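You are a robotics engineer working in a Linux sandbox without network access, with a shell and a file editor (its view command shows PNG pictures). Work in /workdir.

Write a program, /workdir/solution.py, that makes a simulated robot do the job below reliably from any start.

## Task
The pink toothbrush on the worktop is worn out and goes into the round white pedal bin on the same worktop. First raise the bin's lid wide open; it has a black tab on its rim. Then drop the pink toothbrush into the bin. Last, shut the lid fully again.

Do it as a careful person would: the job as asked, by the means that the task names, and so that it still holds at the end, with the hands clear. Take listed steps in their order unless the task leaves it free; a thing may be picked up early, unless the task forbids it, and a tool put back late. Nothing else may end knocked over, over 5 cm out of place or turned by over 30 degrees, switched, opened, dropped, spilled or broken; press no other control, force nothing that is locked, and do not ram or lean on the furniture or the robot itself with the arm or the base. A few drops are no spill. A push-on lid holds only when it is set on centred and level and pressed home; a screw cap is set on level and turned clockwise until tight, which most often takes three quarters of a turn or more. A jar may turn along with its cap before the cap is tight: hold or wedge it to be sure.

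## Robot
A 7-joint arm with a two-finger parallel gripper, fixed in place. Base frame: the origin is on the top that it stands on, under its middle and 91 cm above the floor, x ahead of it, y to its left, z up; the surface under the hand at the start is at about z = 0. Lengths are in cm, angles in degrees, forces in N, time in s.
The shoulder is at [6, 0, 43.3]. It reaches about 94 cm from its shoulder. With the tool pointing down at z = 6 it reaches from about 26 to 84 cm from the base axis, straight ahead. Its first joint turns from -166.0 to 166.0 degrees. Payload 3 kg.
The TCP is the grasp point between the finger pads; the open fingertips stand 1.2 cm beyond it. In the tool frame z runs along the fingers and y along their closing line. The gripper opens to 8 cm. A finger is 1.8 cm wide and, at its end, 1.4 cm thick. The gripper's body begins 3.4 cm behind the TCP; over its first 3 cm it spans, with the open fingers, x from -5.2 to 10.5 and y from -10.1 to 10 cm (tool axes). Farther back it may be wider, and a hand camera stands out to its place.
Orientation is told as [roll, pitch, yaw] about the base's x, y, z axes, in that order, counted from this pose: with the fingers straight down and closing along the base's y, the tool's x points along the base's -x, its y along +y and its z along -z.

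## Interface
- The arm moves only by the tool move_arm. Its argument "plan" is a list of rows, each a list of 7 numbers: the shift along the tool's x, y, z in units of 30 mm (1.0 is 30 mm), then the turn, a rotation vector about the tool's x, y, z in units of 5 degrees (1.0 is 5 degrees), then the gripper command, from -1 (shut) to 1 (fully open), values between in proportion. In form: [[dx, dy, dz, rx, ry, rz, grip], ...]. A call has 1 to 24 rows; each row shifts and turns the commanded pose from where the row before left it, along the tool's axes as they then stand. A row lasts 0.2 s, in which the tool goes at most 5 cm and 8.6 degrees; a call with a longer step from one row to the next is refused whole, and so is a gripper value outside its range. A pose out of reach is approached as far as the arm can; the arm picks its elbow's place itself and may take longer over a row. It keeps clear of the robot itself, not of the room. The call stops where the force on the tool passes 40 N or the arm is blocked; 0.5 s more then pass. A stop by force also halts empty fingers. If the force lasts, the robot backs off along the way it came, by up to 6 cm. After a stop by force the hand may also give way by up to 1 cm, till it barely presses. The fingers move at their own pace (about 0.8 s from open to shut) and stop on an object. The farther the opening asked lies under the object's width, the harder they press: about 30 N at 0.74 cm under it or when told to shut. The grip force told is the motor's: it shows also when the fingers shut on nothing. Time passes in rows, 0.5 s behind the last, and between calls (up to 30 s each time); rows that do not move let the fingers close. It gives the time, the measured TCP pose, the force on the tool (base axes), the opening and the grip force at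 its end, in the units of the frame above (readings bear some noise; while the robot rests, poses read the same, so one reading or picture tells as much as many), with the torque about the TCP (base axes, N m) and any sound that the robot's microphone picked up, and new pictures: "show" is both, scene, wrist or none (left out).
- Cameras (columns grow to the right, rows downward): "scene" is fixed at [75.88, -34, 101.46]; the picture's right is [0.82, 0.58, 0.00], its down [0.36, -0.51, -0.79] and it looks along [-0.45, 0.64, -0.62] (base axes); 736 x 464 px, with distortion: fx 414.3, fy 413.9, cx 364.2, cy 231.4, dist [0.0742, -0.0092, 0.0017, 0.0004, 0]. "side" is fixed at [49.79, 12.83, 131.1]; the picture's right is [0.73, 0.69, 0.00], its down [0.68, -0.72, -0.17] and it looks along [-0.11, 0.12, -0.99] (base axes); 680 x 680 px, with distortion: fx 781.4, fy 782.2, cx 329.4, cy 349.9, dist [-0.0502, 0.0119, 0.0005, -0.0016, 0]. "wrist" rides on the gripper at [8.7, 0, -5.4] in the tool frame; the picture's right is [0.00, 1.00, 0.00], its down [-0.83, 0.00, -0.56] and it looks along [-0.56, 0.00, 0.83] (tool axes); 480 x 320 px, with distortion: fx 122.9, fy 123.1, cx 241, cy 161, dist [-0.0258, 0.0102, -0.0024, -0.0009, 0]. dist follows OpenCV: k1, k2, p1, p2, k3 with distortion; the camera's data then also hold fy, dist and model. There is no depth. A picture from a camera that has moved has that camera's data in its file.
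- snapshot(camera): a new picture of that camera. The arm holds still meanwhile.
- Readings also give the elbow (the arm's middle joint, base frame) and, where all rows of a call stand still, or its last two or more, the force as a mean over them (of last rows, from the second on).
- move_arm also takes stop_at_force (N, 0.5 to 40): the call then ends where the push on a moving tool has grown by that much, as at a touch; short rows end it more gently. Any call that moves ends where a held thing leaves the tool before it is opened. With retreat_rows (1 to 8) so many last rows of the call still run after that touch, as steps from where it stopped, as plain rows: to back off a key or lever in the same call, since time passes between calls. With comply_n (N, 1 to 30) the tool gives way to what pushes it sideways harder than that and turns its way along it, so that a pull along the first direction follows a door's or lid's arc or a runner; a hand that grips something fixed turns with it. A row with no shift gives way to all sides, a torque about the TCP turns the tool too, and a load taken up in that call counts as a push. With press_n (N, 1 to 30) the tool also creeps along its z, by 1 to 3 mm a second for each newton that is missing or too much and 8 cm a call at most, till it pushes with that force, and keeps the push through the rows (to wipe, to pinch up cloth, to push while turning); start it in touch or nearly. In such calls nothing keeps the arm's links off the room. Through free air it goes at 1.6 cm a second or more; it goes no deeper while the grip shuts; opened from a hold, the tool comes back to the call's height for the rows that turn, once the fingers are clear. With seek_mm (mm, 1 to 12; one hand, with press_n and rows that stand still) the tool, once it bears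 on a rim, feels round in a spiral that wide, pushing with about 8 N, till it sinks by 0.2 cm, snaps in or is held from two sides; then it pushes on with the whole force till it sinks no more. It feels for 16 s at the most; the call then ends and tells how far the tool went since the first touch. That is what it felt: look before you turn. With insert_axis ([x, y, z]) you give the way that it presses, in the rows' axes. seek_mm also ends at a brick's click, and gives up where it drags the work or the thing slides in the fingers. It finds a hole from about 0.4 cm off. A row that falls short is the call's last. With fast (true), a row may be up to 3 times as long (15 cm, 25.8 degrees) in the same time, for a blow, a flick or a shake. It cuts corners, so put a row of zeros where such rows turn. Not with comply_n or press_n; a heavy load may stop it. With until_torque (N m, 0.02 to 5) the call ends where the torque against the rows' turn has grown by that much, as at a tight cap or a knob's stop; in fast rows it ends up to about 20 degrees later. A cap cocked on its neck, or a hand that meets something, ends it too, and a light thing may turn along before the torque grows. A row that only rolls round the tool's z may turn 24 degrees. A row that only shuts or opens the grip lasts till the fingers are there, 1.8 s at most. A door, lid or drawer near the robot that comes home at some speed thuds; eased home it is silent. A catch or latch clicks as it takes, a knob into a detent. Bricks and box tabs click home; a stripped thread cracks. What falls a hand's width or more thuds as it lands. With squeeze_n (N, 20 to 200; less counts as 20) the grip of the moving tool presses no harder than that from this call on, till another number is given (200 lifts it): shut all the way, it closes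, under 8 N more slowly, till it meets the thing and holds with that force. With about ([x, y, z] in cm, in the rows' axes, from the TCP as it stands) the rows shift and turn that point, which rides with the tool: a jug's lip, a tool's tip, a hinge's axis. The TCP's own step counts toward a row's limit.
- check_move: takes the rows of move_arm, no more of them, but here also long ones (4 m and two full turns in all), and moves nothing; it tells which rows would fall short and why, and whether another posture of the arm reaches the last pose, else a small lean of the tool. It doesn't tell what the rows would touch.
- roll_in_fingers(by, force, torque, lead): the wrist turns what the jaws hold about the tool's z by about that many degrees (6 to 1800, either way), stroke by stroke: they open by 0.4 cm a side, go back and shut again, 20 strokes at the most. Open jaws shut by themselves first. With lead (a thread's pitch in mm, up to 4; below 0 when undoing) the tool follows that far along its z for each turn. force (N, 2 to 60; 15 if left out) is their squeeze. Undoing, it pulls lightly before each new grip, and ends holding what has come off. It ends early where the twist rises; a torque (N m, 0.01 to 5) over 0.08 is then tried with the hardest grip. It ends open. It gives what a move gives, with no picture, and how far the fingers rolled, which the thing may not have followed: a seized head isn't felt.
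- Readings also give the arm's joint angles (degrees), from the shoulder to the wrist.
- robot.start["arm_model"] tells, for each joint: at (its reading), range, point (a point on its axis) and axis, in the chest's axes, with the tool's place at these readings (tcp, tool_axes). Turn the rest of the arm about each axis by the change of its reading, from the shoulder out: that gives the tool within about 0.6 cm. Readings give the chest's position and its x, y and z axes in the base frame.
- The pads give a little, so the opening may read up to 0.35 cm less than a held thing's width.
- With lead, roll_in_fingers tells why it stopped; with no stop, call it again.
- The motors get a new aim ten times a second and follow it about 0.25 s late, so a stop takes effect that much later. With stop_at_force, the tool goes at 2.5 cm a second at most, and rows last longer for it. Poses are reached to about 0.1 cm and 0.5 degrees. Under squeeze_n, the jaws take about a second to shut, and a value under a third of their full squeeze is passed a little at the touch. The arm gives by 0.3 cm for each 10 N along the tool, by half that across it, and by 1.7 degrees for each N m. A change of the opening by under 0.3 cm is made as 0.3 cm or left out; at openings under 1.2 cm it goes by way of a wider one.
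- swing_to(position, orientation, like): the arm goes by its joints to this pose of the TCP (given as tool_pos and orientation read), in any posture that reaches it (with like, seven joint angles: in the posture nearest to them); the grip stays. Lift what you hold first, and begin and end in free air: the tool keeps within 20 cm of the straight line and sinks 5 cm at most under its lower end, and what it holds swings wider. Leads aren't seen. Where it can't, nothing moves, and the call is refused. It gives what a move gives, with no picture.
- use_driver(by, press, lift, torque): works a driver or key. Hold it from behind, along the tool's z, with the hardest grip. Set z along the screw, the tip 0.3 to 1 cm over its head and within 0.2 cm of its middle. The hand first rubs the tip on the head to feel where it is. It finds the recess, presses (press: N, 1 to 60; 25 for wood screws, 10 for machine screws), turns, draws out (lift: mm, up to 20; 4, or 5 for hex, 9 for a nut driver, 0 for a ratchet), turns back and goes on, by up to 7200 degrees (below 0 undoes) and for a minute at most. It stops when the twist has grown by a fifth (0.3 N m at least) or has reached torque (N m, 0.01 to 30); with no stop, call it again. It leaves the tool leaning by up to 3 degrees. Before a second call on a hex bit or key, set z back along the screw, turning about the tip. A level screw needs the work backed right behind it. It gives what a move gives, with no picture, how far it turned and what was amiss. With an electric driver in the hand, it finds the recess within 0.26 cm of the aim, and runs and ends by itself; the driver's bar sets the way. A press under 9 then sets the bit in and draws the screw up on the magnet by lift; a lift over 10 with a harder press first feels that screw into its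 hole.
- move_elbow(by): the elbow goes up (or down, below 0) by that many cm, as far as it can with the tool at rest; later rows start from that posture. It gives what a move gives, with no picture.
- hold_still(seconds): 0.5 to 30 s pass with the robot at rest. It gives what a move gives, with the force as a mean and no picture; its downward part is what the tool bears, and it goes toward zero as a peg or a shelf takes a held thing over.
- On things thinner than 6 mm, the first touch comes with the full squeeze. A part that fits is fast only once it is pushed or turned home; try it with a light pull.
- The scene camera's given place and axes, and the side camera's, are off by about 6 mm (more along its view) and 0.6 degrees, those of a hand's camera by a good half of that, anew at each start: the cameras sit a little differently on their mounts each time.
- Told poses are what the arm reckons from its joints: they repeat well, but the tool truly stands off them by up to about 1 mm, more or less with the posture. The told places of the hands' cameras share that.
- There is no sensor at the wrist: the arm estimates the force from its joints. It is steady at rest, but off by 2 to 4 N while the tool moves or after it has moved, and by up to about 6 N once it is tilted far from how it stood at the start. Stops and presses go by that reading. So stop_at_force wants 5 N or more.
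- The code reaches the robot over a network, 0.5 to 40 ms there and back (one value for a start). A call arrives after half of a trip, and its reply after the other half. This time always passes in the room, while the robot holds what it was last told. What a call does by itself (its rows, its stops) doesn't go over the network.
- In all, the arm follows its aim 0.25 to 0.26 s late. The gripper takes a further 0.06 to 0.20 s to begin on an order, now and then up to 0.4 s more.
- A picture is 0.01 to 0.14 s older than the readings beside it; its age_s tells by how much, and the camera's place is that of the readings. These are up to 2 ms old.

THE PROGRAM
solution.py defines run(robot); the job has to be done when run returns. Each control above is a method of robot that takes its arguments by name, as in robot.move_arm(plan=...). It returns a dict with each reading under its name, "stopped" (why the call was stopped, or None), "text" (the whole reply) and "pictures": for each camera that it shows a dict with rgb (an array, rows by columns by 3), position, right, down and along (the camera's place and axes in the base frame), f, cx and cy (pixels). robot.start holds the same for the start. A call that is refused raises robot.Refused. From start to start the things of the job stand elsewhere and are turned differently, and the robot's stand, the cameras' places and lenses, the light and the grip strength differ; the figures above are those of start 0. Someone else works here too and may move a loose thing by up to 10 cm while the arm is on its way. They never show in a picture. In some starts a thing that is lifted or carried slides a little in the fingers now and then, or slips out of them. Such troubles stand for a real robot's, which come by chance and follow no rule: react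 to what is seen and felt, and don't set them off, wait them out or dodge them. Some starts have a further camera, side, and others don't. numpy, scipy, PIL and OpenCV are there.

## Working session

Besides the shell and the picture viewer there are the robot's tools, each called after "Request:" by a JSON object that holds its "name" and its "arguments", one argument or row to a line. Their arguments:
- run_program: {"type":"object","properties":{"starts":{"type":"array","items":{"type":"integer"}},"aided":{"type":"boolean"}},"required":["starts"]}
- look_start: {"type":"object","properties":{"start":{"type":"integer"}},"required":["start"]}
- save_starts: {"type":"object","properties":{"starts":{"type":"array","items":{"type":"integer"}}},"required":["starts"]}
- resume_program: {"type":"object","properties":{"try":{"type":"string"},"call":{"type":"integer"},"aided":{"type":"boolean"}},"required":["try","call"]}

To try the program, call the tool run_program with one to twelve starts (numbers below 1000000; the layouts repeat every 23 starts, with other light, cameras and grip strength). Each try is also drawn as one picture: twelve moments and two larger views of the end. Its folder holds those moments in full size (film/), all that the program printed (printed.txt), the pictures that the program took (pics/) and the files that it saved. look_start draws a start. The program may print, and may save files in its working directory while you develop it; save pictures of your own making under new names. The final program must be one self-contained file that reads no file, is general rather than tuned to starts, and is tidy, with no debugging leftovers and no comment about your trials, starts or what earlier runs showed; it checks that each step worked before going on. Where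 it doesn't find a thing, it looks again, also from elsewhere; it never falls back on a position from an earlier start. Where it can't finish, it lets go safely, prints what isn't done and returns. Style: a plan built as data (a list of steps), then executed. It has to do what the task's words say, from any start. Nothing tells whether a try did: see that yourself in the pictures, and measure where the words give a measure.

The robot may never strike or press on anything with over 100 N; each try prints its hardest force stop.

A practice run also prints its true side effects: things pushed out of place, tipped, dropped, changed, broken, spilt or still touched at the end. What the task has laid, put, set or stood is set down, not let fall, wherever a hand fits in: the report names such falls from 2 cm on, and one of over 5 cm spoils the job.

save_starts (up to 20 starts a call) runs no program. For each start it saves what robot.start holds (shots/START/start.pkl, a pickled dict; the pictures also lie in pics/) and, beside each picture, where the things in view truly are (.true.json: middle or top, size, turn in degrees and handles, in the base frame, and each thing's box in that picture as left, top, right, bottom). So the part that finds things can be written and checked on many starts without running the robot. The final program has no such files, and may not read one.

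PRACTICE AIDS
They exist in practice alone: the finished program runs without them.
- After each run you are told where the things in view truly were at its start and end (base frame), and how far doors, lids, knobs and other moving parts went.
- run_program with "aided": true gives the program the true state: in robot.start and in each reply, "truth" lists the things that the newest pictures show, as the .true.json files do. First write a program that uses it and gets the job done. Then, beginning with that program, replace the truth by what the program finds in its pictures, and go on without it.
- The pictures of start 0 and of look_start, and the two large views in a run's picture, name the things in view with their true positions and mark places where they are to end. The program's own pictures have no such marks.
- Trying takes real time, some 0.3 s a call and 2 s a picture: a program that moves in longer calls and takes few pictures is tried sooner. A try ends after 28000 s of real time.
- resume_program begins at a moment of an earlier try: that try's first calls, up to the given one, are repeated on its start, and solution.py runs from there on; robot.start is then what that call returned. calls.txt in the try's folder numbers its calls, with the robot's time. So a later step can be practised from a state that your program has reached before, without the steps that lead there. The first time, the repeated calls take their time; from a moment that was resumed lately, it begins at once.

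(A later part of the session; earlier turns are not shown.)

```bash
cd /workdir && ls && ls runs | tail -8 && wc -l src/*.py && cat runs/016_start102/out.txt | head -150
```

```text
aid1.py
aid2.py
base.py
build.py
dbg.py
dev.py
e1.py
e2.py
e3.py
e4.py
e5.py
ikfit.py
k.py
kin0.py
lib.py
m2.py
m3.py
m4.py
m5.py
m6.py
m7.py
mkbins.py
mkviews.py
mont.py
ov.py
pics
runs
shots
show.py
showlog.py
solution.py
src
start0
t_bin.py
t_bin2.py
t_brush.py
t_cam.py
t_cam2.py
t_clut.py
t_dims.py
t_dims2.py
t_hops.py
t_hops2.py
t_hops3.py
t_hops4.py
t_pick.py
t_plan.py
t_seq.py
t_seq2.py
t_top.py
tab.py
wt0.py
wt1.py
015_start17
015_start20
015_start4
015_start6
015_start9
016_start100
016_start101
016_start102
   50 src/p0_head.py
  100 src/p1_arm.py
  144 src/p2_world.py
  148 src/p3_plan.py
  184 src/p4_tasks.py
  126 src/p5a_view.py
  115 src/p5b_bin.py
  147 src/p5c_top.py
   77 src/p6_exec.py
  323 src/p7_job.py
 1414 total
  11 find_bin None
  11 PRINT find the bin and the worktop: the bin is not to be seen
  25 find_bin (32.8 38.3 116.0 0.0)
  27 top 201 [135.    1.  -27.5  70.3]
  27 plan looking way 1.00 slack 0.99 cost 0.03 [ 15. -27.  -1. 129.  15.  93.  30.] []
  36 find_bin (32.4 38.0 113.9 0.0)
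  45 top 283 [135.    1.  -27.2  65.1]
  45 clutter [[-5.0, 30.0, 19.0], [52.0, 27.0, 4.0], [44.0, 16.0, 4.0]] {'scene': array([-0.7, -0.5, -0.9]), 'wrist': array([ 0.8, -0.1, -0.7]), 'side': array([ 0.4,  1. , -0. ])}
  45   sight 1 (array([27.6, -6.9]), '209 pink 0.16 head 0.133 d 66')
  45 final 91.0
  48       [] [0.2, -1.7, -2.7] w 0.0 [39.23, 14.09, 53.96] t 43.8
  54 plan opening way 0.80 slack 0.28 cost 1.63 [ 52.  53.  23.  50.  -7. 122. -20.] [ -6.  -1.  14.  21.  -4.  20. -26.]
  59 track 2 (32.5 38.0 114.3 0.0) like 0.85 3
  60   refit slack 0.28 cost 1.65
  71 track 5 (32.5 37.7 114.3 89.4) like 0.87 1
  72   sight 6 (array([27.7, -7. ]), '210 pink 0.27 head 0.169 d 126')
  73   sight 7 (array([27.5, -6.8]), '209 pink 0.29 head 0.128 d 135')
  74   sight 8 None
  74       [] [1.7, -2.1, 0.6] w 3.6 [35.31, 34.69, 61.6] t 82.3
  86 plan binning way 1.00 slack 0.00 cost 4.11 [ 17.  21. -19. 158.  -0.  26. -22.] [-26.  50. -19. -45. -50.  30. -25.  -5.  50.   7.   6. -60.]
  95   sight 9 (array([27.7, -6.9]), '209 pink 0.28 head 0.187 d 18')
  95   refit slack 0.00 cost 4.02
  97   sight 10 (array([27.7, -6.9]), '209 pink 0.30 head 0.199 d 13')
  97   refit slack 0.00 cost 4.03
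  98       [] [1.3, -2.2, 0.5] w 1.38 [29.96, -5.65, 1.59] t 117.9
 105       ['heard: thud'] [-0.6, -0.2, -1.1] w 1.35 [31.28, 33.61, 54.53] t 132.4
 112 track 13 (32.8 37.7 115.8 0.3) like 0.88 1
 124       [] [-0.5, -0.7, -0.9] w 3.63 [30.33, -5.78, 1.75] t 163.0
 126 PRINT drop the toothbrush into the bin: the bin no longer stands open where it stood
 126 track 14 (32.9 37.7 116.7 0.2) like 0.79 2
 127   sight 15 None
 128   sight 16 None
 128   sight 17 (array([27.1, -6.9]), '199 pink 0.28 head 0.194 d 18')
 128 final 91.0
 129       [] [-0.9, -1.8, -1.3] w 0.0 [33.67, -4.71, 9.78] t 169.4
 131 plan opening way 0.83 slack 0.33 cost 1.52 [ 51.  53.  25.  50.  -9. 124. -21.] [ -5.   1.  13.  21.  -5.  20. -26.]
 137 track 18 (33.0 37.8 117.0 0.2) like 0.87 3
 137   refit slack 0.33 cost 1.53
 148 track 21 (32.9 37.5 115.9 89.5) like 0.86 1
 149       [] [0.3, -1.2, 0.5] w 3.6 [35.92, 34.63, 61.66] t 210.0
 151 plan binning way 1.00 slack 0.47 cost 3.09 [  83.  -68. -113.  152.  -84.   79. -148.] [-26.  42. -27. -48. -50.  30. -25.   2.  41. -12. -10.  60.]
 158   sight 22 (array([26.8, -6.9]), '199 pink 0.28 head 0.070 d 20')
 159   refit slack 0.47 cost 3.10
 159   sight 23 (array([26.5, -7. ]), '18 pink 0.30 head 0.026 d 15')
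 160   refit slack 0.47 cost 3.12
 161       [] [-0.2, -2.6, -0.1] w 1.38 [28.91, -6.23, 1.62] t 239.1
 167       ['heard: thud'] [0.4, 0.5, -1.1] w 1.35 [31.34, 30.57, 54.54] t 253.6
 173 track 26 (33.6 37.3 120.3 0.1) like 0.81 1
 184       [] [-0.9, -5.0, 11.8] w 1.35 [28.72, -6.11, 1.74] t 283.2
 185       [] [0.5, -2.5, 0.1] w 3.54 [28.72, -6.1, 1.75] t 284.6
 186 PRINT drop the toothbrush into the bin: the bin no longer stands open where it stood
 191 track 29 (33.7 37.4 120.0 0.0) like 0.00 1
 192   sight 30 None
 193   sight 31 None
 193   sight 32 (array([25.9, -6.7]), '194 pink 0.29 head 0.062 d 20')
 193 plan looking way 0.99 slack 0.96 cost 0.05 [ 57. -29. -61. 162. -40.  62. -33.] []
 199   sight 33 (array([26.3, -6.7]), '194 pink 0.28 head 0.078 d 34')
 199 final 91.0
 199       [] [0.8, -2.8, 0.7] w 0.0 [33.83, -1.94, 25.27] t 312.0
 201 plan opening way 0.82 slack 0.39 cost 1.41 [ 51.  54.  27.  50. -11. 125. -24.] [ -5.   2.  14.  21.  -6.  18. -26.]
 208 track 34 (33.7 37.3 120.0 0.0) like 0.88 2
 208   refit slack 0.40 cost 1.37
 219 track 37 (33.8 37.0 120.0 89.3) like 0.83 1
 220       [] [1.9, -0.7, 1.8] w 3.6 [36.78, 34.24, 61.61] t 357.4
 229 plan binning way 1.00 slack 0.39 cost 3.16 [ 11.  20. -17. 160.   3.  25. -18.] [-26.  50. -20. -28. -50.  30. -25. -13.  24.  16.   8. -60.]
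 237   sight 38 (array([26.2, -6.8]), '195 pink 0.28 head 0.175 d 18')
 238   refit slack 0.37 cost 3.17
 238   sight 39 (array([26.2, -6.7]), '195 pink 0.30 head 0.176 d 13')
 239   refit slack 0.39 cost 3.22
 240       [] [-0.1, -2.2, -0.3] w 1.38 [28.75, -6.03, 1.56] t 393.9
 241 call RAISED a move was stopped (stopped in row 8: the held thing left the tool; the commanded pose is now the measured one) 1s
 242 PRINT drop the toothbrush into the bin: a move was stopped (stopped in row 8: the held thing left the tool; the commanded pose is now the measured one)
 242 track 40 (33.8 37.3 118.9 89.6) like 0.78 2
 243   sight 41 None
 244   sight 42 None
 244   sight 43 (array([28.9, -7.7]), '186 pink 0.28 head 0.189 d 19')
 244       [] [1.3, -2.4, -0.4] w 3.6 [32.36, -5.72, 9.74] t 401.4
 247 plan binning way 1.00 slack 0.45 cost 3.02 [  9.  22. -17. 155.   4.  28. -13.] [-26.  43. -12. -35. -50.  30. -25. -13.  24.  23.   7. -60.]
 251   sight 44 (array([28.8, -7.8]), '186 pink 0.29 head 0.206 d 18')
 251   refit slack 0.44 cost 3.03
 252   sight 45 (array([28.8, -7.7]), '186 pink 0.30 head 0.199 d 13')
 252   refit slack 0.45 cost 3.06
 253       [] [0.0, -1.1, 0.4] w 1.35 [31.49, -7.48, 1.51] t 419.0
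 259       ['heard: thud'] [-1.3, 0.1, -1.8] w 1.35 [32.74, 32.71, 54.35] t 433.4
 266 track 48 (34.2 37.0 122.1 0.1) like 0.87 1
 277       [] [0.7, -2.3, 0.4] w 3.57 [31.05, -7.41, 1.56] t 463.6
 278 PRINT drop the toothbrush into the bin: the bin no longer stands open where it stood
 278 track 49 (34.3 37.2 122.9 0.0) like 0.66 2
 279   sight 50 None
 280   sight 51 None
 280   sight 52 (array([28.2, -7.5]), '180 pink 0.29 head 0.211 d 18')
 280 final 91.0
 281       [] [0.4, -2.1, -1.2] w 0.0 [35.06, -7.31, 9.73] t 470.0
 283 plan opening way 0.83 slack 0.42 cost 1.33 [ 46.  57.  40.  49. -22. 127. -22.] [-20.  32.  -8.  20.  -7.  16. -26.]
 289 track 53 (34.2 37.0 122.9 0.0) like 0.87 3
 289   refit slack 0.45 cost 1.28
 299 track 56 (34.2 36.8 121.9 89.6) like 0.90 1
 300       [] [1.3, -0.8, 0.9] w 3.6 [37.31, 34.46, 61.36] t 511.3
 303 plan binning way 0.92 slack 0.47 cost 2.22 [-98.  66.  66. 148. -79.  74.  42.] [-26.  28.  49. -50. -29.  30. -25.  -4.  39.  72.  35. -38.]
 309   TRAVEL OFF
 312 plan binning way 1.00 slack 0.40 cost 2.94 [-101.   73.   67.  148.  -82.   81.   46.] [-26.  31.  39. -50. -50.  30. -25.  25.  39.  31.  22. -46.]
 315   sight 57 (array([28.1, -7.4]), '181 pink 0.30 head 0.208 d 18')
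 316   refit slack 0.40 cost 2.94
 316   sight 58 (array([28.2, -7.4]), '181 pink 0.33 head 0.200 d 13')
 317   refit slack 0.39 cost 2.97
 318       [] [0.6, -1.6, -0.2] w 1.35 [30.83, -7.42, 1.58] t 555.7
 324       ['heard: thud'] [0.2, -0.1, -0.1] w 1.32 [33.69, 41.11, 51.13] t 570.2
 331 track 61 (41.9 41.0 129.5 0.1) like 0.78 1
 343       [] [0.3, -2.7, 0.4] w 3.63 [30.78, -7.39, 1.52] t 599.2
 344 PRINT drop the toothbrush into the bin: the bin no longer stands open where it stood
 350 track 64 (42.0 41.0 129.0 0.2) like 0.00 1
 351   sight 65 None
 352   sight 66 None
 353   sight 67 (array([27.5, -7. ]), '174 pink 0.30 head 0.197 d 18')
 353 final 91.0
 353       [] [0.0, -2.6, -0.4] w 0.0 [34.49, -7.47, 9.79] t 609.3
 359 plan opening way 1.00 slack 0.69 cost 0.82 [  -9.   50.   96.  142. -111.   90.   -7.] [-23.   8. -52. -14.  -4.   6.  26.]
 366 track 68 (41.8 40.8 129.2 0.6) like 0.86 2
 366   refit slack 0.69 cost 0.80
 377 track 71 (42.0 40.9 129.4 90.2) like 0.91 1
 378       [] [0.2, 1.8, -1.5] w 3.6 [43.77, 36.71, 61.56] t 654.2
 381 plan binning way 1.00 slack 0.48 cost 1.13 [ -8.  20.  -5. 158.  -5.  26.  -2.] [-17.  39.  38. -22.   2.  24. -22. -15.  32.  65.  26. -45.]
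 387   sight 72 (array([27.6, -7.1]), '174 pink 0.29 head 0.193 d 18')
 387   refit slack 0.48 cost 1.12
 388   sight 73 (array([27.6, -7.1]), '174 pink 0.33 head 0.199 d 13')
 388   refit slack 0.48 cost 1.15
 389       [] [0.8, -2.6, 0.0] w 1.38 [29.25, -7.26, 1.6] t 682.5
 397 track 74 (41.9 40.8 129.8 90.3) like 0.83 2
 398       ['heard: thud'] [0.2, 0.0, -1.0] w 3.57 [40.04, 43.08, 46.04] t 699.2
 399 plan looking way 1.00 slack 0.98 cost 0.02 [ 28.   9.  40.  97. -25.  88. -55.] []
 403 track 75 (41.9 40.8 130.3 90.3) like 0.85 3
 403 inbin True
 405 plan closing way 1.00 slack 0.69 cost 0.84 [ 78. -49. -30. 138. -46.  53. -22.] [-24.  48.  21.   3.  11.  -7.  24.  26.  80.  18.]
 411 track 76 (41.9 40.9 129.5 90.2) like 0.84 3
 412   refit slack 0.69 cost 0.85
 412       [] [-0.7, 0.4, -2.1] w 7.95 [42.65, 25.37, 64.21] t 732.7
 422 track 79 (41.9 40.9 129.2 0.2) like 0.83 1
 422 plan looking way 1.00 slack 0.99 cost 0.02 [ 52. -12.  -9. 113.  -1.  91. -22.] []
 429 PRINT Done: the toothbrush is in the bin and the lid is shut.
 429 clock 774.3
```

```bash
cd /workdir && cat src/p7_job.py
```

```text
# ---------------------------------------------------------------- the job

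# Places to look from and to look at: along the worktop from the bin, back from its front edge, and up.
VIEWPOINTS = (((-16, 18, 62), (-12, 25, 0)), ((-20, -2, 45), (-28, 25, 0)),
              ((-22, 40, 62), (-20, 45, 0)), ((8, 12, 62), (0, 30, 0)))
WIDE_OPEN, FULLY_SHUT = 80.0, 2.0
HELD_WIDTHS = (1.1, 1.7)


def alike(brush, other, distance, angle):
    """Whether two toothbrushes lie in much the same place, whichever way their heads point."""
    return (length(brush.grip - other.grip) < distance
            and abs(heading(brush.yaw) @ heading(other.yaw)) > np.cos(np.radians(angle)))


class Job:
    """The robot, and what it has learnt of its surroundings so far."""

    def __init__(self, robot):
        self.robot, self.arm = robot, Arm(robot)
        self.fixed_cameras = [name for name in robot.start["pictures"] if name != "wrist"]
        self.camera_errors = dict.fromkeys(robot.start["pictures"], np.zeros(3))
        self.survey_readings = [robot.start]
        self.world = None
        self.bin_views = []
        self.sightings = []
        self.dropped_in = False

    def view_of(self, reading, camera):
        error = self.camera_errors[camera]
        return View(reading["pictures"][camera], reading, pose_of(reading)[1] @ error if camera == "wrist" else error)

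    def snapshot(self, camera):
        return {**self.arm.reading, **self.robot.snapshot(camera=camera)}

    def look(self, camera="wrist"):
        return self.view_of(self.snapshot(camera), camera)

    def go_to(self, task):
        """Brings the hand to where a task begins; gives the task's motion from there."""
        for _ in range(4):
            way, motion = plan_task(self.world, task, self.arm.joints, self.arm.width)
            if self.arm.travel(way):
                return motion
        raise Trouble("the arm does not take the planned postures")

    def refitted(self, task, motion):
        motion = adjust(self.world, task, self.arm.joints, motion.genes)
        if motion.slack < LEAST_SLACK - 0.1:
            raise Trouble("the planned motion no longer fits")
        return motion

    def go_to_look(self, eye, target):
        self.go_to(looking_task(self.world, target, eye, self.arm.width))

    def go_to_viewpoint(self, number):
        top = self.world.top
        zero = [self.world.bin.centre @ top.axes[0], top.front, 0]
        self.go_to_look(*np.add(zero, VIEWPOINTS[number % len(VIEWPOINTS)]) @ top.axes)

    def track_bin(self):
        """Takes a hand picture and fits the bin to it, with the earlier ones as long as it has not moved."""
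        view, known = self.look(), self.world.bin
        if self.bin_views:
            views = self.bin_views[-2:] + [view]
            bin_ = fit_bin(views, known, (0.7, 0.7, 3, 2 if known.lid else 0))
            if likeness([view], bin_) > 0.45:
                self.bin_views, self.world.bin = views, bin_
                return view
        views = [view] + [self.look(camera) for camera in self.fixed_cameras]
        bin_ = moved_bin(views, known)
        if bin_ is None:
            raise Trouble("the bin is not to be seen")
        self.bin_views, self.world.bin = [view], bin_
        return view

    def spot_brush(self, camera="wrist"):
        """Looks for the toothbrush; earlier sightings are kept as long as it lies where it lay."""
        sighting = sight_brush(self.look(camera), self.world)
        if sighting:
            self.sightings = [old for old in self.sightings if alike(old.brush, sighting.brush, 2.5, 15)] + [sighting]
        return sighting

    def known_brush(self):
        """The toothbrush where it was last seen, and how sure all sightings make the side of its head."""
        brush = self.sightings[-1].brush
        head = sum(seen.head * min(seen.distance / 25, 1) ** 2 * heading(seen.brush.yaw) @ heading(brush.yaw)
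                   for seen in self.sightings)
        return brush._replace(yaw=brush.yaw if head >= 0 else brush.yaw + 180), abs(head)


def first_look(job, attempt):
    """Finds the bin and the worktop roughly, before the arm goes anywhere."""
    if attempt:
        position, rotation = pose_of(job.arm.reading)
        job.arm.glide([Stop(position, rotation @ turned([0, 0, (60, -120, -60)[attempt - 1]]), FULL_OPENING, 0)], 3)
        job.survey_readings.append(job.snapshot("wrist"))
    job.camera_errors["wrist"] = hand_camera_error(job.survey_readings)
    views = [job.view_of(reading, camera) for reading in job.survey_readings for camera in reading["pictures"]]
    bin_ = find_bin(views)
    if bin_ is None:
        raise Trouble("the bin is not to be seen")
    clearness, top = find_worktop(views, bin_)
    if clearness < 20:
        raise Trouble("the worktop's edges are not to be seen")
    job.world = World(replace(top, front=top.front - 3), bin_)


def survey(job, attempt):
    """Measures the bin, the worktop and the things on it from above."""
    job.go_to_viewpoint(attempt)
    job.survey_readings.append(job.snapshot("wrist"))
    job.camera_errors["wrist"] = hand_camera_error(job.survey_readings)
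    hand_views = [job.view_of(reading, "wrist") for reading in job.survey_readings]
    bin_ = find_bin(hand_views)
    if bin_ is None:
        raise Trouble("the bin is not to be seen")
    for camera in job.fixed_cameras:
        job.camera_errors[camera] = fixed_camera_error(View(job.robot.start["pictures"][camera], job.robot.start), bin_)
    views = hand_views[::-1] + [job.view_of(job.robot.start, camera) for camera in job.fixed_cameras]
    bin_ = fit_bin(hand_views, with_best_yaw(views, bin_), (0.5, 0.5, 2, 0))
    clearness, top = find_worktop(views, bin_)
    if clearness < 45 or likeness(hand_views, bin_) < 0.5:
        raise Trouble("the bin and the worktop do not show clearly")
    job.world, job.bin_views = World(top, bin_), hand_views
    job.world.clutter = find_clutter(views, job.world)
    job.sightings = list(filter(None, [sight_brush(views[0], job.world)]))


def raise_lid(job, attempt):
    arm, final = job.arm, widest_opening(job.world)
    if attempt:
        job.go_to_viewpoint(attempt - 1)
        job.track_bin()
    if job.world.bin.lid < WIDE_OPEN:
        arm.set_opening(0)
        motion = job.go_to(opening_task(job.world.bin, final))
        job.track_bin()
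        stops = job.refitted(opening_task(job.world.bin, final), motion).stops
        job.bin_views = []
        with arm.way_out(stops[:-1]):
            arm.glide(stops[:4], 1.0, stop_at_force=15)
            arm.glide(stops[4:-2], 1.5)
            arm.glide(stops[-2:-1], 0.6, stop_at_force=20)
        job.world.bin = replace(job.world.bin, lid=final - 1)
        arm.glide(stops[-1:])
        job.track_bin()
    if job.world.bin.lid < WIDE_OPEN:
        raise Trouble("the lid did not stay wide open")


def find_toothbrush(job):
    """The toothbrush on the worktop, sought from ever other places till its head is plain; or None."""
    seen = False
    for number in range(-1, len(VIEWPOINTS)):
        with suppress(NoRoom):
            if number >= 0:
                job.go_to_viewpoint(number)
            seen = any([job.spot_brush(camera) for camera in (*job.fixed_cameras, "wrist")])
            if seen and job.known_brush()[1] < 0.06:
                grip = job.known_brush()[0].grip
                job.go_to_look(grip + 32 * UP + 6 * grip / length(grip), grip)
                job.spot_brush()
        if seen:
            return job.known_brush()[0]
    return None


def closed_in_on(job, make_task, brush, standoffs):
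    """Comes down over the toothbrush, looking at it again at each stand-off; gives the stops to go on with."""
    motion = job.go_to(make_task(job.world, brush))
    with job.arm.way_out(motion.stops[:standoffs[-1] + 1]):
        for standoff in standoffs:
            job.arm.glide([motion.stops[standoff]])
            if not job.spot_brush():
                raise Trouble("the toothbrush is gone from its place")
            before, brush = brush, job.known_brush()[0]
            if not alike(before, brush, 2.5, 12) or heading(before.yaw) @ heading(brush.yaw) < 0:
                raise Trouble("the toothbrush lies otherwise than it did")
            motion = job.refitted(make_task(job.world, brush), motion)
    return motion.stops


def draw_out(job, brush):
    """Slides the toothbrush out of a place that is too tight for the open fingers."""
    arm = job.arm
    arm.set_opening(0)
    stops = closed_in_on(job, dragging_task, brush, (0,))
    job.sightings = []
    try:
        arm.glide(stops[1:3], 1.0, stop_at_force=12)
        arm.glide(stops[3:4], 0.15, press_n=7)
        arm.glide(stops[4:7], 0.6, press_n=7)
    finally:
        position, rotation = pose_of(arm.reading)
        arm.glide([backed_off(stops[0]._replace(position=position, rotation=rotation), 8.0)])


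def take_to_bin(job, brush):
    arm = job.arm
    arm.set_opening(PICK_OPENING)
    stops = closed_in_on(job, binning_task, brush, (0, 2))
    with arm.way_out(stops[:4]):
        arm.glide(stops[2:4], 0.7, stop_at_force=12)
        arm.set_opening(0)
        if not HELD_WIDTHS[0] < arm.width < HELD_WIDTHS[1]:
            arm.set_opening(PICK_OPENING)
            raise Trouble("the fingers did not get the toothbrush by its grip")
    job.sightings = []
    try:
        arm.glide(stops[4:7], 1.2)
        arm.glide(stops[7:-1], 1.7)
        planned = job.world.bin
        job.track_bin()
        if length(job.world.bin.centre - planned.centre) > 2 or job.world.bin.lid < WIDE_OPEN - 5:
            raise Trouble("the bin no longer stands open where it stood")
        arm.glide(stops[-1:], 1.0)
    except Trouble:
        if arm.width > HELD_WIDTHS[0] / 3:
            arm.back_through(stops[3:])
            arm.set_opening(PICK_OPENING)
        arm.call("hold_still", seconds=1.5)
        if pose_of(arm.reading)[0][2] < stops[0].position[2]:
            arm.back_through(stops[:4])
        raise
    arm.set_opening(PICK_OPENING)
    job.dropped_in = True
    arm.call("hold_still", seconds=1.0)
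    arm.glide(stops[-2:-1], 2.0)


def seen_in_bin(job):
    bin_ = job.world.bin
    job.go_to_look(bin_.centre + 60 * UP + 4 * bin_.axes[0], bin_.centre + 25 * UP)
    return lies_in_bin(job.track_bin(), job.world.bin)


def bin_toothbrush(job, attempt):
    if attempt:
        job.track_bin()
    brush = find_toothbrush(job)
    if brush is None:
        if job.dropped_in or seen_in_bin(job):
            return
        raise Hopeless("the toothbrush is neither on the worktop nor in the bin")
    job.dropped_in = False
    if job.world.bin.lid < WIDE_OPEN - 5:
        raise_lid(job, 0)
    try:
        take_to_bin(job, brush)
    except NoRoom:
        draw_out(job, brush)
        raise
    if not seen_in_bin(job):
        raise Trouble("the toothbrush is not to be seen in the bin")


def shut_lid(job, attempt):
    arm = job.arm
    if attempt:
        job.go_to_viewpoint(attempt - 1)
        job.track_bin()
    if job.world.bin.lid > 40:
        motion = job.go_to(closing_task(job.world.bin))
        job.track_bin()
        stops = job.refitted(closing_task(job.world.bin), motion).stops
        arm.set_opening(stops[0].width)
        job.bin_views = []
        with arm.way_out(stops[:-3]):
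            arm.glide(stops[:3], 1.0, stop_at_force=15)
            arm.glide(stops[3:9], 1.2)
            arm.glide(stops[9:12], 1.5)
        job.world.bin = replace(job.world.bin, lid=0.0)
        with suppress(Trouble):
            arm.glide(stops[12:13], 0.5, stop_at_force=15)
            arm.glide(stops[13:14], 0.2, stop_at_force=15)
        arm.glide(stops[14:])
        job.track_bin()
    if job.world.bin.lid > FULLY_SHUT:
        raise Trouble("the lid is not fully shut")


def stand_clear(job, attempt):
    job.go_to_viewpoint(attempt)


# Each step acts, checks its own outcome and raises Trouble if that is not as it should be.
Step = namedtuple("Step", "name action attempts")
PLAN = [
    Step("find the bin and the worktop", first_look, 4),
    Step("survey the worktop", survey, 4),
    Step("raise the lid wide open", raise_lid, 5),
    Step("drop the toothbrush into the bin", bin_toothbrush, 14),
    Step("shut the lid", shut_lid, 5),
    Step("take the hand clear", stand_clear, 3),
]


def carry_out(job, step):
    for attempt in range(step.attempts):
        try:
            step.action(job, attempt)
            return True
        except Trouble as trouble:
            print(f"{step.name}: {trouble}")
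            if isinstance(trouble, Hopeless):
                break
    return False


def run(robot):
    job = Job(robot)
    for number, step in enumerate(PLAN):
        if not carry_out(job, step):
            with suppress(Trouble):
                job.arm.set_opening(max(job.arm.width, PICK_OPENING))
                if job.world:
                    stand_clear(job, 0)
            print("Not done:", "; ".join(left.name for left in PLAN[number:]))
            return
    print("Done: the toothbrush is in the bin and the lid is shut.")
```

```bash
cd /workdir && cat src/p0_head.py src/p1_arm.py src/p2_world.py
```

```text
"""Open a pedal bin by its tab, drop the pink toothbrush into it and shut it again.

Lengths are in cm and angles in degrees; places are in the robot's base frame.
"""
from collections import namedtuple
from contextlib import contextmanager, suppress
from dataclasses import astuple, dataclass, replace
from functools import reduce

import cv2
import numpy as np
from scipy import ndimage, optimize
from scipy.spatial.transform import Rotation

UP = np.array([0.0, 0.0, 1.0])


class Trouble(Exception):
    """A step did not go as planned."""


class NoRoom(Trouble):
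    """No motion was found that does a task and keeps clear of everything."""


class Hopeless(Trouble):
    """Trying again would not help."""


def heading(angle):
    """The level unit vector at this angle from the x axis."""
    angle = np.radians(angle)
    return np.stack([np.cos(angle), np.sin(angle), np.zeros_like(angle)], -1)


def turned(rotation_vector):
    return Rotation.from_rotvec(rotation_vector, degrees=True).as_matrix()


def length(vectors):
    return np.linalg.norm(vectors, axis=-1)


def excess(value, limit=0.0):
    return np.maximum(value - limit, 0.0)


def solid(*gaps):
    """Signed distance from a solid, given how far a point lies outside each of its bounds."""
    return np.sqrt(sum(excess(gap) ** 2 for gap in gaps)) + np.minimum(reduce(np.maximum, gaps), 0.0)


# ---------------------------------------------------------------- the arm

LINKS = ((0, 33.3, 0), (0, 0, -1), (0, 31.6, 1), (8.25, 0, 1), (-8.25, 38.4, -1), (0, 0, 1), (8.8, 0, 1))
ARM_FOOT = np.array([6.0, 0.0, 10.0])
TOOL_LENGTH = 20.7
JOINT_SIGN = np.array([1, 1, 1, -1, 1, -1, 1])
JOINT_ZERO = np.array([0, 0, 0, 0, 0, 180, 45])
JOINT_LOW = np.array([-164, -99, -164, 6, -164, -33, -209])
JOINT_HIGH = np.array([164, 99, 164, 174, 164, 179, 119])
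TOOL_DOWN = np.diag([-1.0, 1.0, -1.0])
FULL_OPENING = 8.0
PAD_X, PAD_Z, PAD_THICKNESS = (-0.72, 0.94), (-0.51, 1.02), 0.87
CAMERA_AT = np.array([8.7, 0.0, -5.4])
CAMERA_AXES = np.array([[0.0, 1.0, 0.0], [-0.83, 0.0, -0.56], [-0.56, 0.0, 0.83]])

# Balls that cover the robot: link number (7 is the tool), centre in its frame, radius.
TRUNK = [(0, 0, -7, 0, 6.3), (0, 0, -2, 0, 6), (0, 0, 0, -12, 6), (0, 0, 0, -18, 6.3),
         (1, 0, 0, 7, 6.3), (1, 0, -7, 2, 5.5), (1, 0, -12, 0, 6), (1, 0, -17, 0, 6)]
ELBOW = [(2, 0, 0, -8, 6), (2, 4, 2, -3, 5.5), (2, 8.25, 5.8, 0, 6.3), (3, 0, 0, 0, 5.6), (3, 0, 0, 5.8, 6.3),
         (3, -4, 3, 2, 5.5), (3, -8.25, 8.5, 0, 6)]
FOREARM = [(4, 0, 0, -22, 6), (4, 0, 4, -18, 4.5), (4, 0, 7.5, -14, 3.5), (4, 0, 8.5, -10, 3.5), (4, 0, 9, -5.5, 3.7)]
WRIST = [(4, 0, 3, 0, 5), (4, 0, 8, 0, 5.5), (5, 0, 0, 0.9, 5), (5, 4.4, 0, 0, 5), (5, 8.8, 3.8, 0, 5.2),
         (5, 8.8, -1.5, 0, 4.6), (6, 0, 0, 7.5, 4.5), (6, 3.3, 3.3, 8.2, 3), (6, 5, 5, 8.5, 2.6)]
HAND = ([(7, 0, y, -5.5, 2.2) for y in np.linspace(-8, 8, 7)]
        + [(7, 0, y, -8.3, 2.8) for y in np.linspace(-7.6, 7.6, 5)]
        + [(7, 0, -9, -4.6, 1.4), (7, 0, 9, -4.6, 1.4), (7, 0, 6, -11.5, 2), (7, -3.8, 0, -6, 1.8),
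           (7, -3.8, 0, -8, 1.8), (7, 6, 0, -8.7, 1.3), (7, 9.6, 0, -6.7, 1.9)])
FINGERS = [(7, 0, side * y, z, radius) for side in (-1, 1)
           for y, z, radius in ((0.7, 0.3, 0.9), (0.9, -1.1, 1.0), (1.3, -2.6, 1.3))]
BALLS = np.array(TRUNK + ELBOW + FOREARM + WRIST + HAND + FINGERS, float)
_, FIRST_ELBOW, FIRST_FOREARM, FIRST_WRIST, FIRST_HAND, FIRST_FINGER = np.cumsum(
    [0] + [len(group) for group in (TRUNK, ELBOW, FOREARM, WRIST, HAND)])
BALL_WEIGHTS = (np.eye(8)[BALLS[:, 0].astype(int), :, None]
                * np.c_[BALLS[:, 1:4], np.ones(len(BALLS))][:, None]).reshape(len(BALLS), 32)
FINGER_SIDE = np.sign(BALLS[FIRST_FINGER:, 2])


def link_frames(joints):
    """The x, y and z axes and the origin of the seven links and the tool: shape (..., 8, 4, 3)."""
    angles = np.radians(joints * JOINT_SIGN + JOINT_ZERO)[..., None]
    cos, sin = np.cos(angles), np.sin(angles)
    frames = np.empty(joints.shape[:-1] + (8, 4, 3))
    (x, y, z), origin = np.eye(3), ARM_FOOT
    for k, (offset, rise, twist) in enumerate(LINKS):
        if twist:
            y, z = twist * z, -twist * y
        origin = origin + offset * x + rise * z
        x, y = cos[..., k, :] * x + sin[..., k, :] * y, cos[..., k, :] * y - sin[..., k, :] * x
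        for row, vector in enumerate((x, y, z, origin)):
            frames[..., k, row, :] = vector
    for row, vector in enumerate(((y - x) / 2 ** 0.5, -(x + y) / 2 ** 0.5, z, origin + TOOL_LENGTH * z)):
        frames[..., 7, row, :] = vector
    return frames


def ball_centres(frames, width):
    centres = BALL_WEIGHTS @ frames.reshape(frames.shape[:-3] + (32, 3))
    centres[..., FIRST_FINGER:, :] += np.multiply.outer(width, FINGER_SIDE / 2)[..., None] * frames[..., 7, 1:2, :]
    return centres


def tool_pose(frames):
    return frames[..., 7, 3, :], frames[..., 7, :3, :].swapaxes(-1, -2)


def pose_error(frames, position, rotation):
    """What the tool lacks to a pose: the shift in cm, then the turn scaled to a 30 cm lever."""
    shift = position - frames[..., 7, 3, :]
    if rotation is None:
        return shift
    turn = np.cross(frames[..., 7, :3, :], rotation.swapaxes(-1, -2)).sum(-2)
    return np.concatenate([shift, 15 * turn], -1)


def joint_slopes(frames):
    """How the pose error's six terms change with each joint, per radian."""
    axes = frames[..., :7, 2, :] * JOINT_SIGN[:, None]
    levers = frames[..., 7:, 3, :] - frames[..., :7, 3, :]
    return np.concatenate([np.cross(axes, levers), 30 * axes], -1)


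def agility(frames):
    """Falls toward zero as the arm nears a posture in which the tool can't go every way."""
    slopes = joint_slopes(frames)
    gram = slopes.swapaxes(-1, -2) @ slopes + 0.01 * np.eye(6)
    return np.trace(np.linalg.inv(gram), axis1=-2, axis2=-1) ** -0.5


def reach(joints, position, rotation=None, gains=(0.6, 1.0, 1.0)):
    """The joints moved to a pose by the least motion, as the robot itself moves them."""
    for gain in gains:
        frames = link_frames(joints)
        error = pose_error(frames, position, rotation)
        slopes = joint_slopes(frames)[..., :error.shape[-1]]
        gram = slopes.swapaxes(-1, -2) @ slopes + 0.5 * np.eye(error.shape[-1])
        step = (slopes @ np.linalg.solve(gram, error[..., None]))[..., 0]
        joints = joints + gain * np.degrees(step / np.maximum(length(step), 1.0)[..., None])
    return joints


# ---------------------------------------------------------------- the surroundings

BIN_RADIUS, BIN_HEIGHT, HINGE_HEIGHT, LID_RANGE = 12.55, 34.7, 34.9, 94.0
LID_UNDERSIDE, TAB_TOP, TAB_END, TAB_HALF_WIDTH = -0.15, 0.6, 26.9, 3.6
WORKTOP_DEPTH, CORNER_GAP = 62.0, 23.0
PLATE_MIDDLE, PLATE_HALF = np.array([-2.25, 4.0, 8.75]), np.array([17.25, 17.0, 1.25])
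MAST_AT, MAST_RADIUS = (-17.0, 17.5), 4.0
BRUSH_HEAD, BRUSH_BUTT, BRUSH_THICKNESS, GRIP_LENGTH = 13.0, 6.0, 0.9, 7.0


def dome(radius):
    """The height of the lid's top over its hinge."""
    return 3.9 - 0.0145 * np.minimum(radius, BIN_RADIUS) ** 2


@dataclass(frozen=True)
class Bin:
    x: float
    y: float
    yaw: float
    lid: float = 0.0

    @property
    def centre(self):
        return np.array([self.x, self.y, 0.0])

    @property
    def axes(self):
        """Rows: toward the tab, along the hinge, up."""
        return np.array([heading(self.yaw), heading(self.yaw + 90), UP])

    @property
    def hinge(self):
        return self.centre + np.array([-BIN_RADIUS, 0.0, HINGE_HEIGHT]) @ self.axes

    def lid_axes(self, angle):
        """Rows: from the hinge to the tab, along the hinge, out of the lid's top."""
        return turned([0.0, angle, 0.0]) @ self.axes

    def on_lid(self, points, angle):
        return self.hinge + np.asarray(points) @ self.lid_axes(angle)


@dataclass(frozen=True)
class Worktop:
    """The wall stands in the direction `angle`; the worktop ends toward `angle` - 90 * `hand`."""
    angle: float
    hand: int
    front: float
    end: float

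    @property
    def axes(self):
        """Rows: toward the free end, toward the wall, up."""
        return np.array([heading(self.angle - 90 * self.hand), heading(self.angle), UP])

    @property
    def wall(self):
        return self.front + WORKTOP_DEPTH

    def inside(self, points):
        """How far points lie within the worktop's front edge and free end."""
        along, back, _ = np.moveaxis(points @ self.axes.T, -1, 0)
        return np.minimum(back - self.front, self.end - along)

    def holds(self, points):
        """Whether points lie over the part of the worktop that is on this side of the sink."""
        along, back, _ = np.moveaxis(points @ self.axes.T, -1, 0)
        return (self.inside(points) > -4) & (back < self.wall + 1) & (along > -20)


Brush = namedtuple("Brush", "grip yaw")
# Something that stands on the worktop: all within `radius` of a short line, up to its height.
Thing = namedtuple("Thing", "middle yaw half_length radius height")


@dataclass
class World:
    """What is known of the surroundings. The gaps are distances from points to what stands there."""
    top: Worktop
    bin: Bin
    clutter: list = ()

    def room_gap(self, x, y, z):
        along, back = (x * axis[0] + y * axis[1] for axis in self.top.axes[:2])
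        tap = solid(along - 5, self.top.wall - 24 - back, z - 38)
        sink_side = solid(along + 30, z - 30)
        mast = np.hypot(x - MAST_AT[0], y - MAST_AT[1]) - MAST_RADIUS
        return reduce(np.minimum, (self.top.wall - back, self.top.end + CORNER_GAP - along, tap, sink_side, mast))

    def low_gap(self, x, y, z):
        plate = solid(*(abs(v - middle) - half for v, middle, half in zip((x, y, z), PLATE_MIDDLE, PLATE_HALF)))
        foot = solid(np.hypot(excess(abs(x - 2), 3), y) - 9.5, abs(z - 12) - 12)
        gap, low = np.minimum(plate, foot), z < 32
        for thing in self.clutter:
            ahead, aside = ((x[low] - thing.middle[0]) * axis[0] + (y[low] - thing.middle[1]) * axis[1]
                            for axis in heading([thing.yaw, thing.yaw + 90]))
            outside = np.hypot(excess(abs(ahead), thing.half_length), aside) - thing.radius
            gap[low] = np.minimum(gap[low], solid(outside, z[low] - thing.height))
        return gap

    def bin_gap(self, x, y, z, lid, hollow=False):
        ahead, aside = ((x - self.bin.x) * axis[0] + (y - self.bin.y) * axis[1] for axis in self.bin.axes[:2])
        outside = np.hypot(ahead, aside) - BIN_RADIUS
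        body = solid(abs(outside + 0.3) - 0.3 if hollow else outside, z - BIN_HEIGHT)
        pedal = solid(abs(ahead - 15) - 2.8, abs(aside) - 4.7, z - 4)
        cos, sin = np.cos(np.radians(lid)), np.sin(np.radians(lid))
        out = (ahead + BIN_RADIUS) * cos + (z - HINGE_HEIGHT) * sin
        over = (z - HINGE_HEIGHT) * cos - (ahead + BIN_RADIUS) * sin
        radius = np.hypot(out - BIN_RADIUS, aside)
        disc = solid(radius - BIN_RADIUS, np.maximum(LID_UNDERSIDE - over, over - dome(radius)))
        tab = solid(abs(out - TAB_END + 2) - 2, abs(aside) - TAB_HALF_WIDTH,
                    np.maximum(LID_UNDERSIDE - over, over - TAB_TOP))
        return reduce(np.minimum, (body, pedal, disc, tab))

    def gap(self, points, hollow=False):
        """The distance from points to whatever is nearest, the worktop apart."""
        x, y, z = np.moveaxis(points, -1, 0).copy()
        return reduce(np.minimum, (self.room_gap(x, y, z), self.low_gap(x, y, z),
                                   self.bin_gap(x, y, z, self.bin.lid, hollow)))

    def slack(self, frames, width, lid, touching):
        """By how much each ball keeps the distance that it has to keep: shape (..., balls).

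        Where `touching`, the fingers may come up to the bin and the worktop.
        """
        lid, touching = np.asarray(lid)[..., None], np.asarray(touching)[..., None]
        centres = ball_centres(frames, width)
        radii, number = BALLS[FIRST_ELBOW:, 4], np.arange(FIRST_ELBOW, len(BALLS))
        need = np.select([number < FIRST_HAND, number < FIRST_FINGER], [2.0, 0.8], 0.3)
        x, y, z = np.moveaxis(centres[..., FIRST_ELBOW:, :], -1, 0).copy()
        near = np.minimum(self.bin_gap(x, y, z, lid), z) - radii - need
        near = np.where(touching & (number >= FIRST_FINGER), 4 * (near + 0.8), near)
        gaps = reduce(np.minimum, (near, self.room_gap(x, y, z) - radii - 1.5 * need,
                                   self.low_gap(x, y, z) - radii - 0.6 * need))
        for first, others in ((FIRST_WRIST, slice(FIRST_ELBOW + 1)), (FIRST_HAND, slice(FIRST_FOREARM, FIRST_WRIST))):
            outer, inner = centres[..., first:, :], centres[..., others, :]
            squares = ((outer ** 2).sum(-1)[..., None, :] + (inner ** 2).sum(-1)[..., None]
                       - 2 * inner @ outer.swapaxes(-1, -2))
            apart = (np.sqrt(abs(squares)) - BALLS[others, 4, None]).min(-2) - BALLS[first:, 4] - 1.0
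            gaps[..., first - FIRST_ELBOW:] = np.minimum(gaps[..., first - FIRST_ELBOW:], apart)
        return gaps
```

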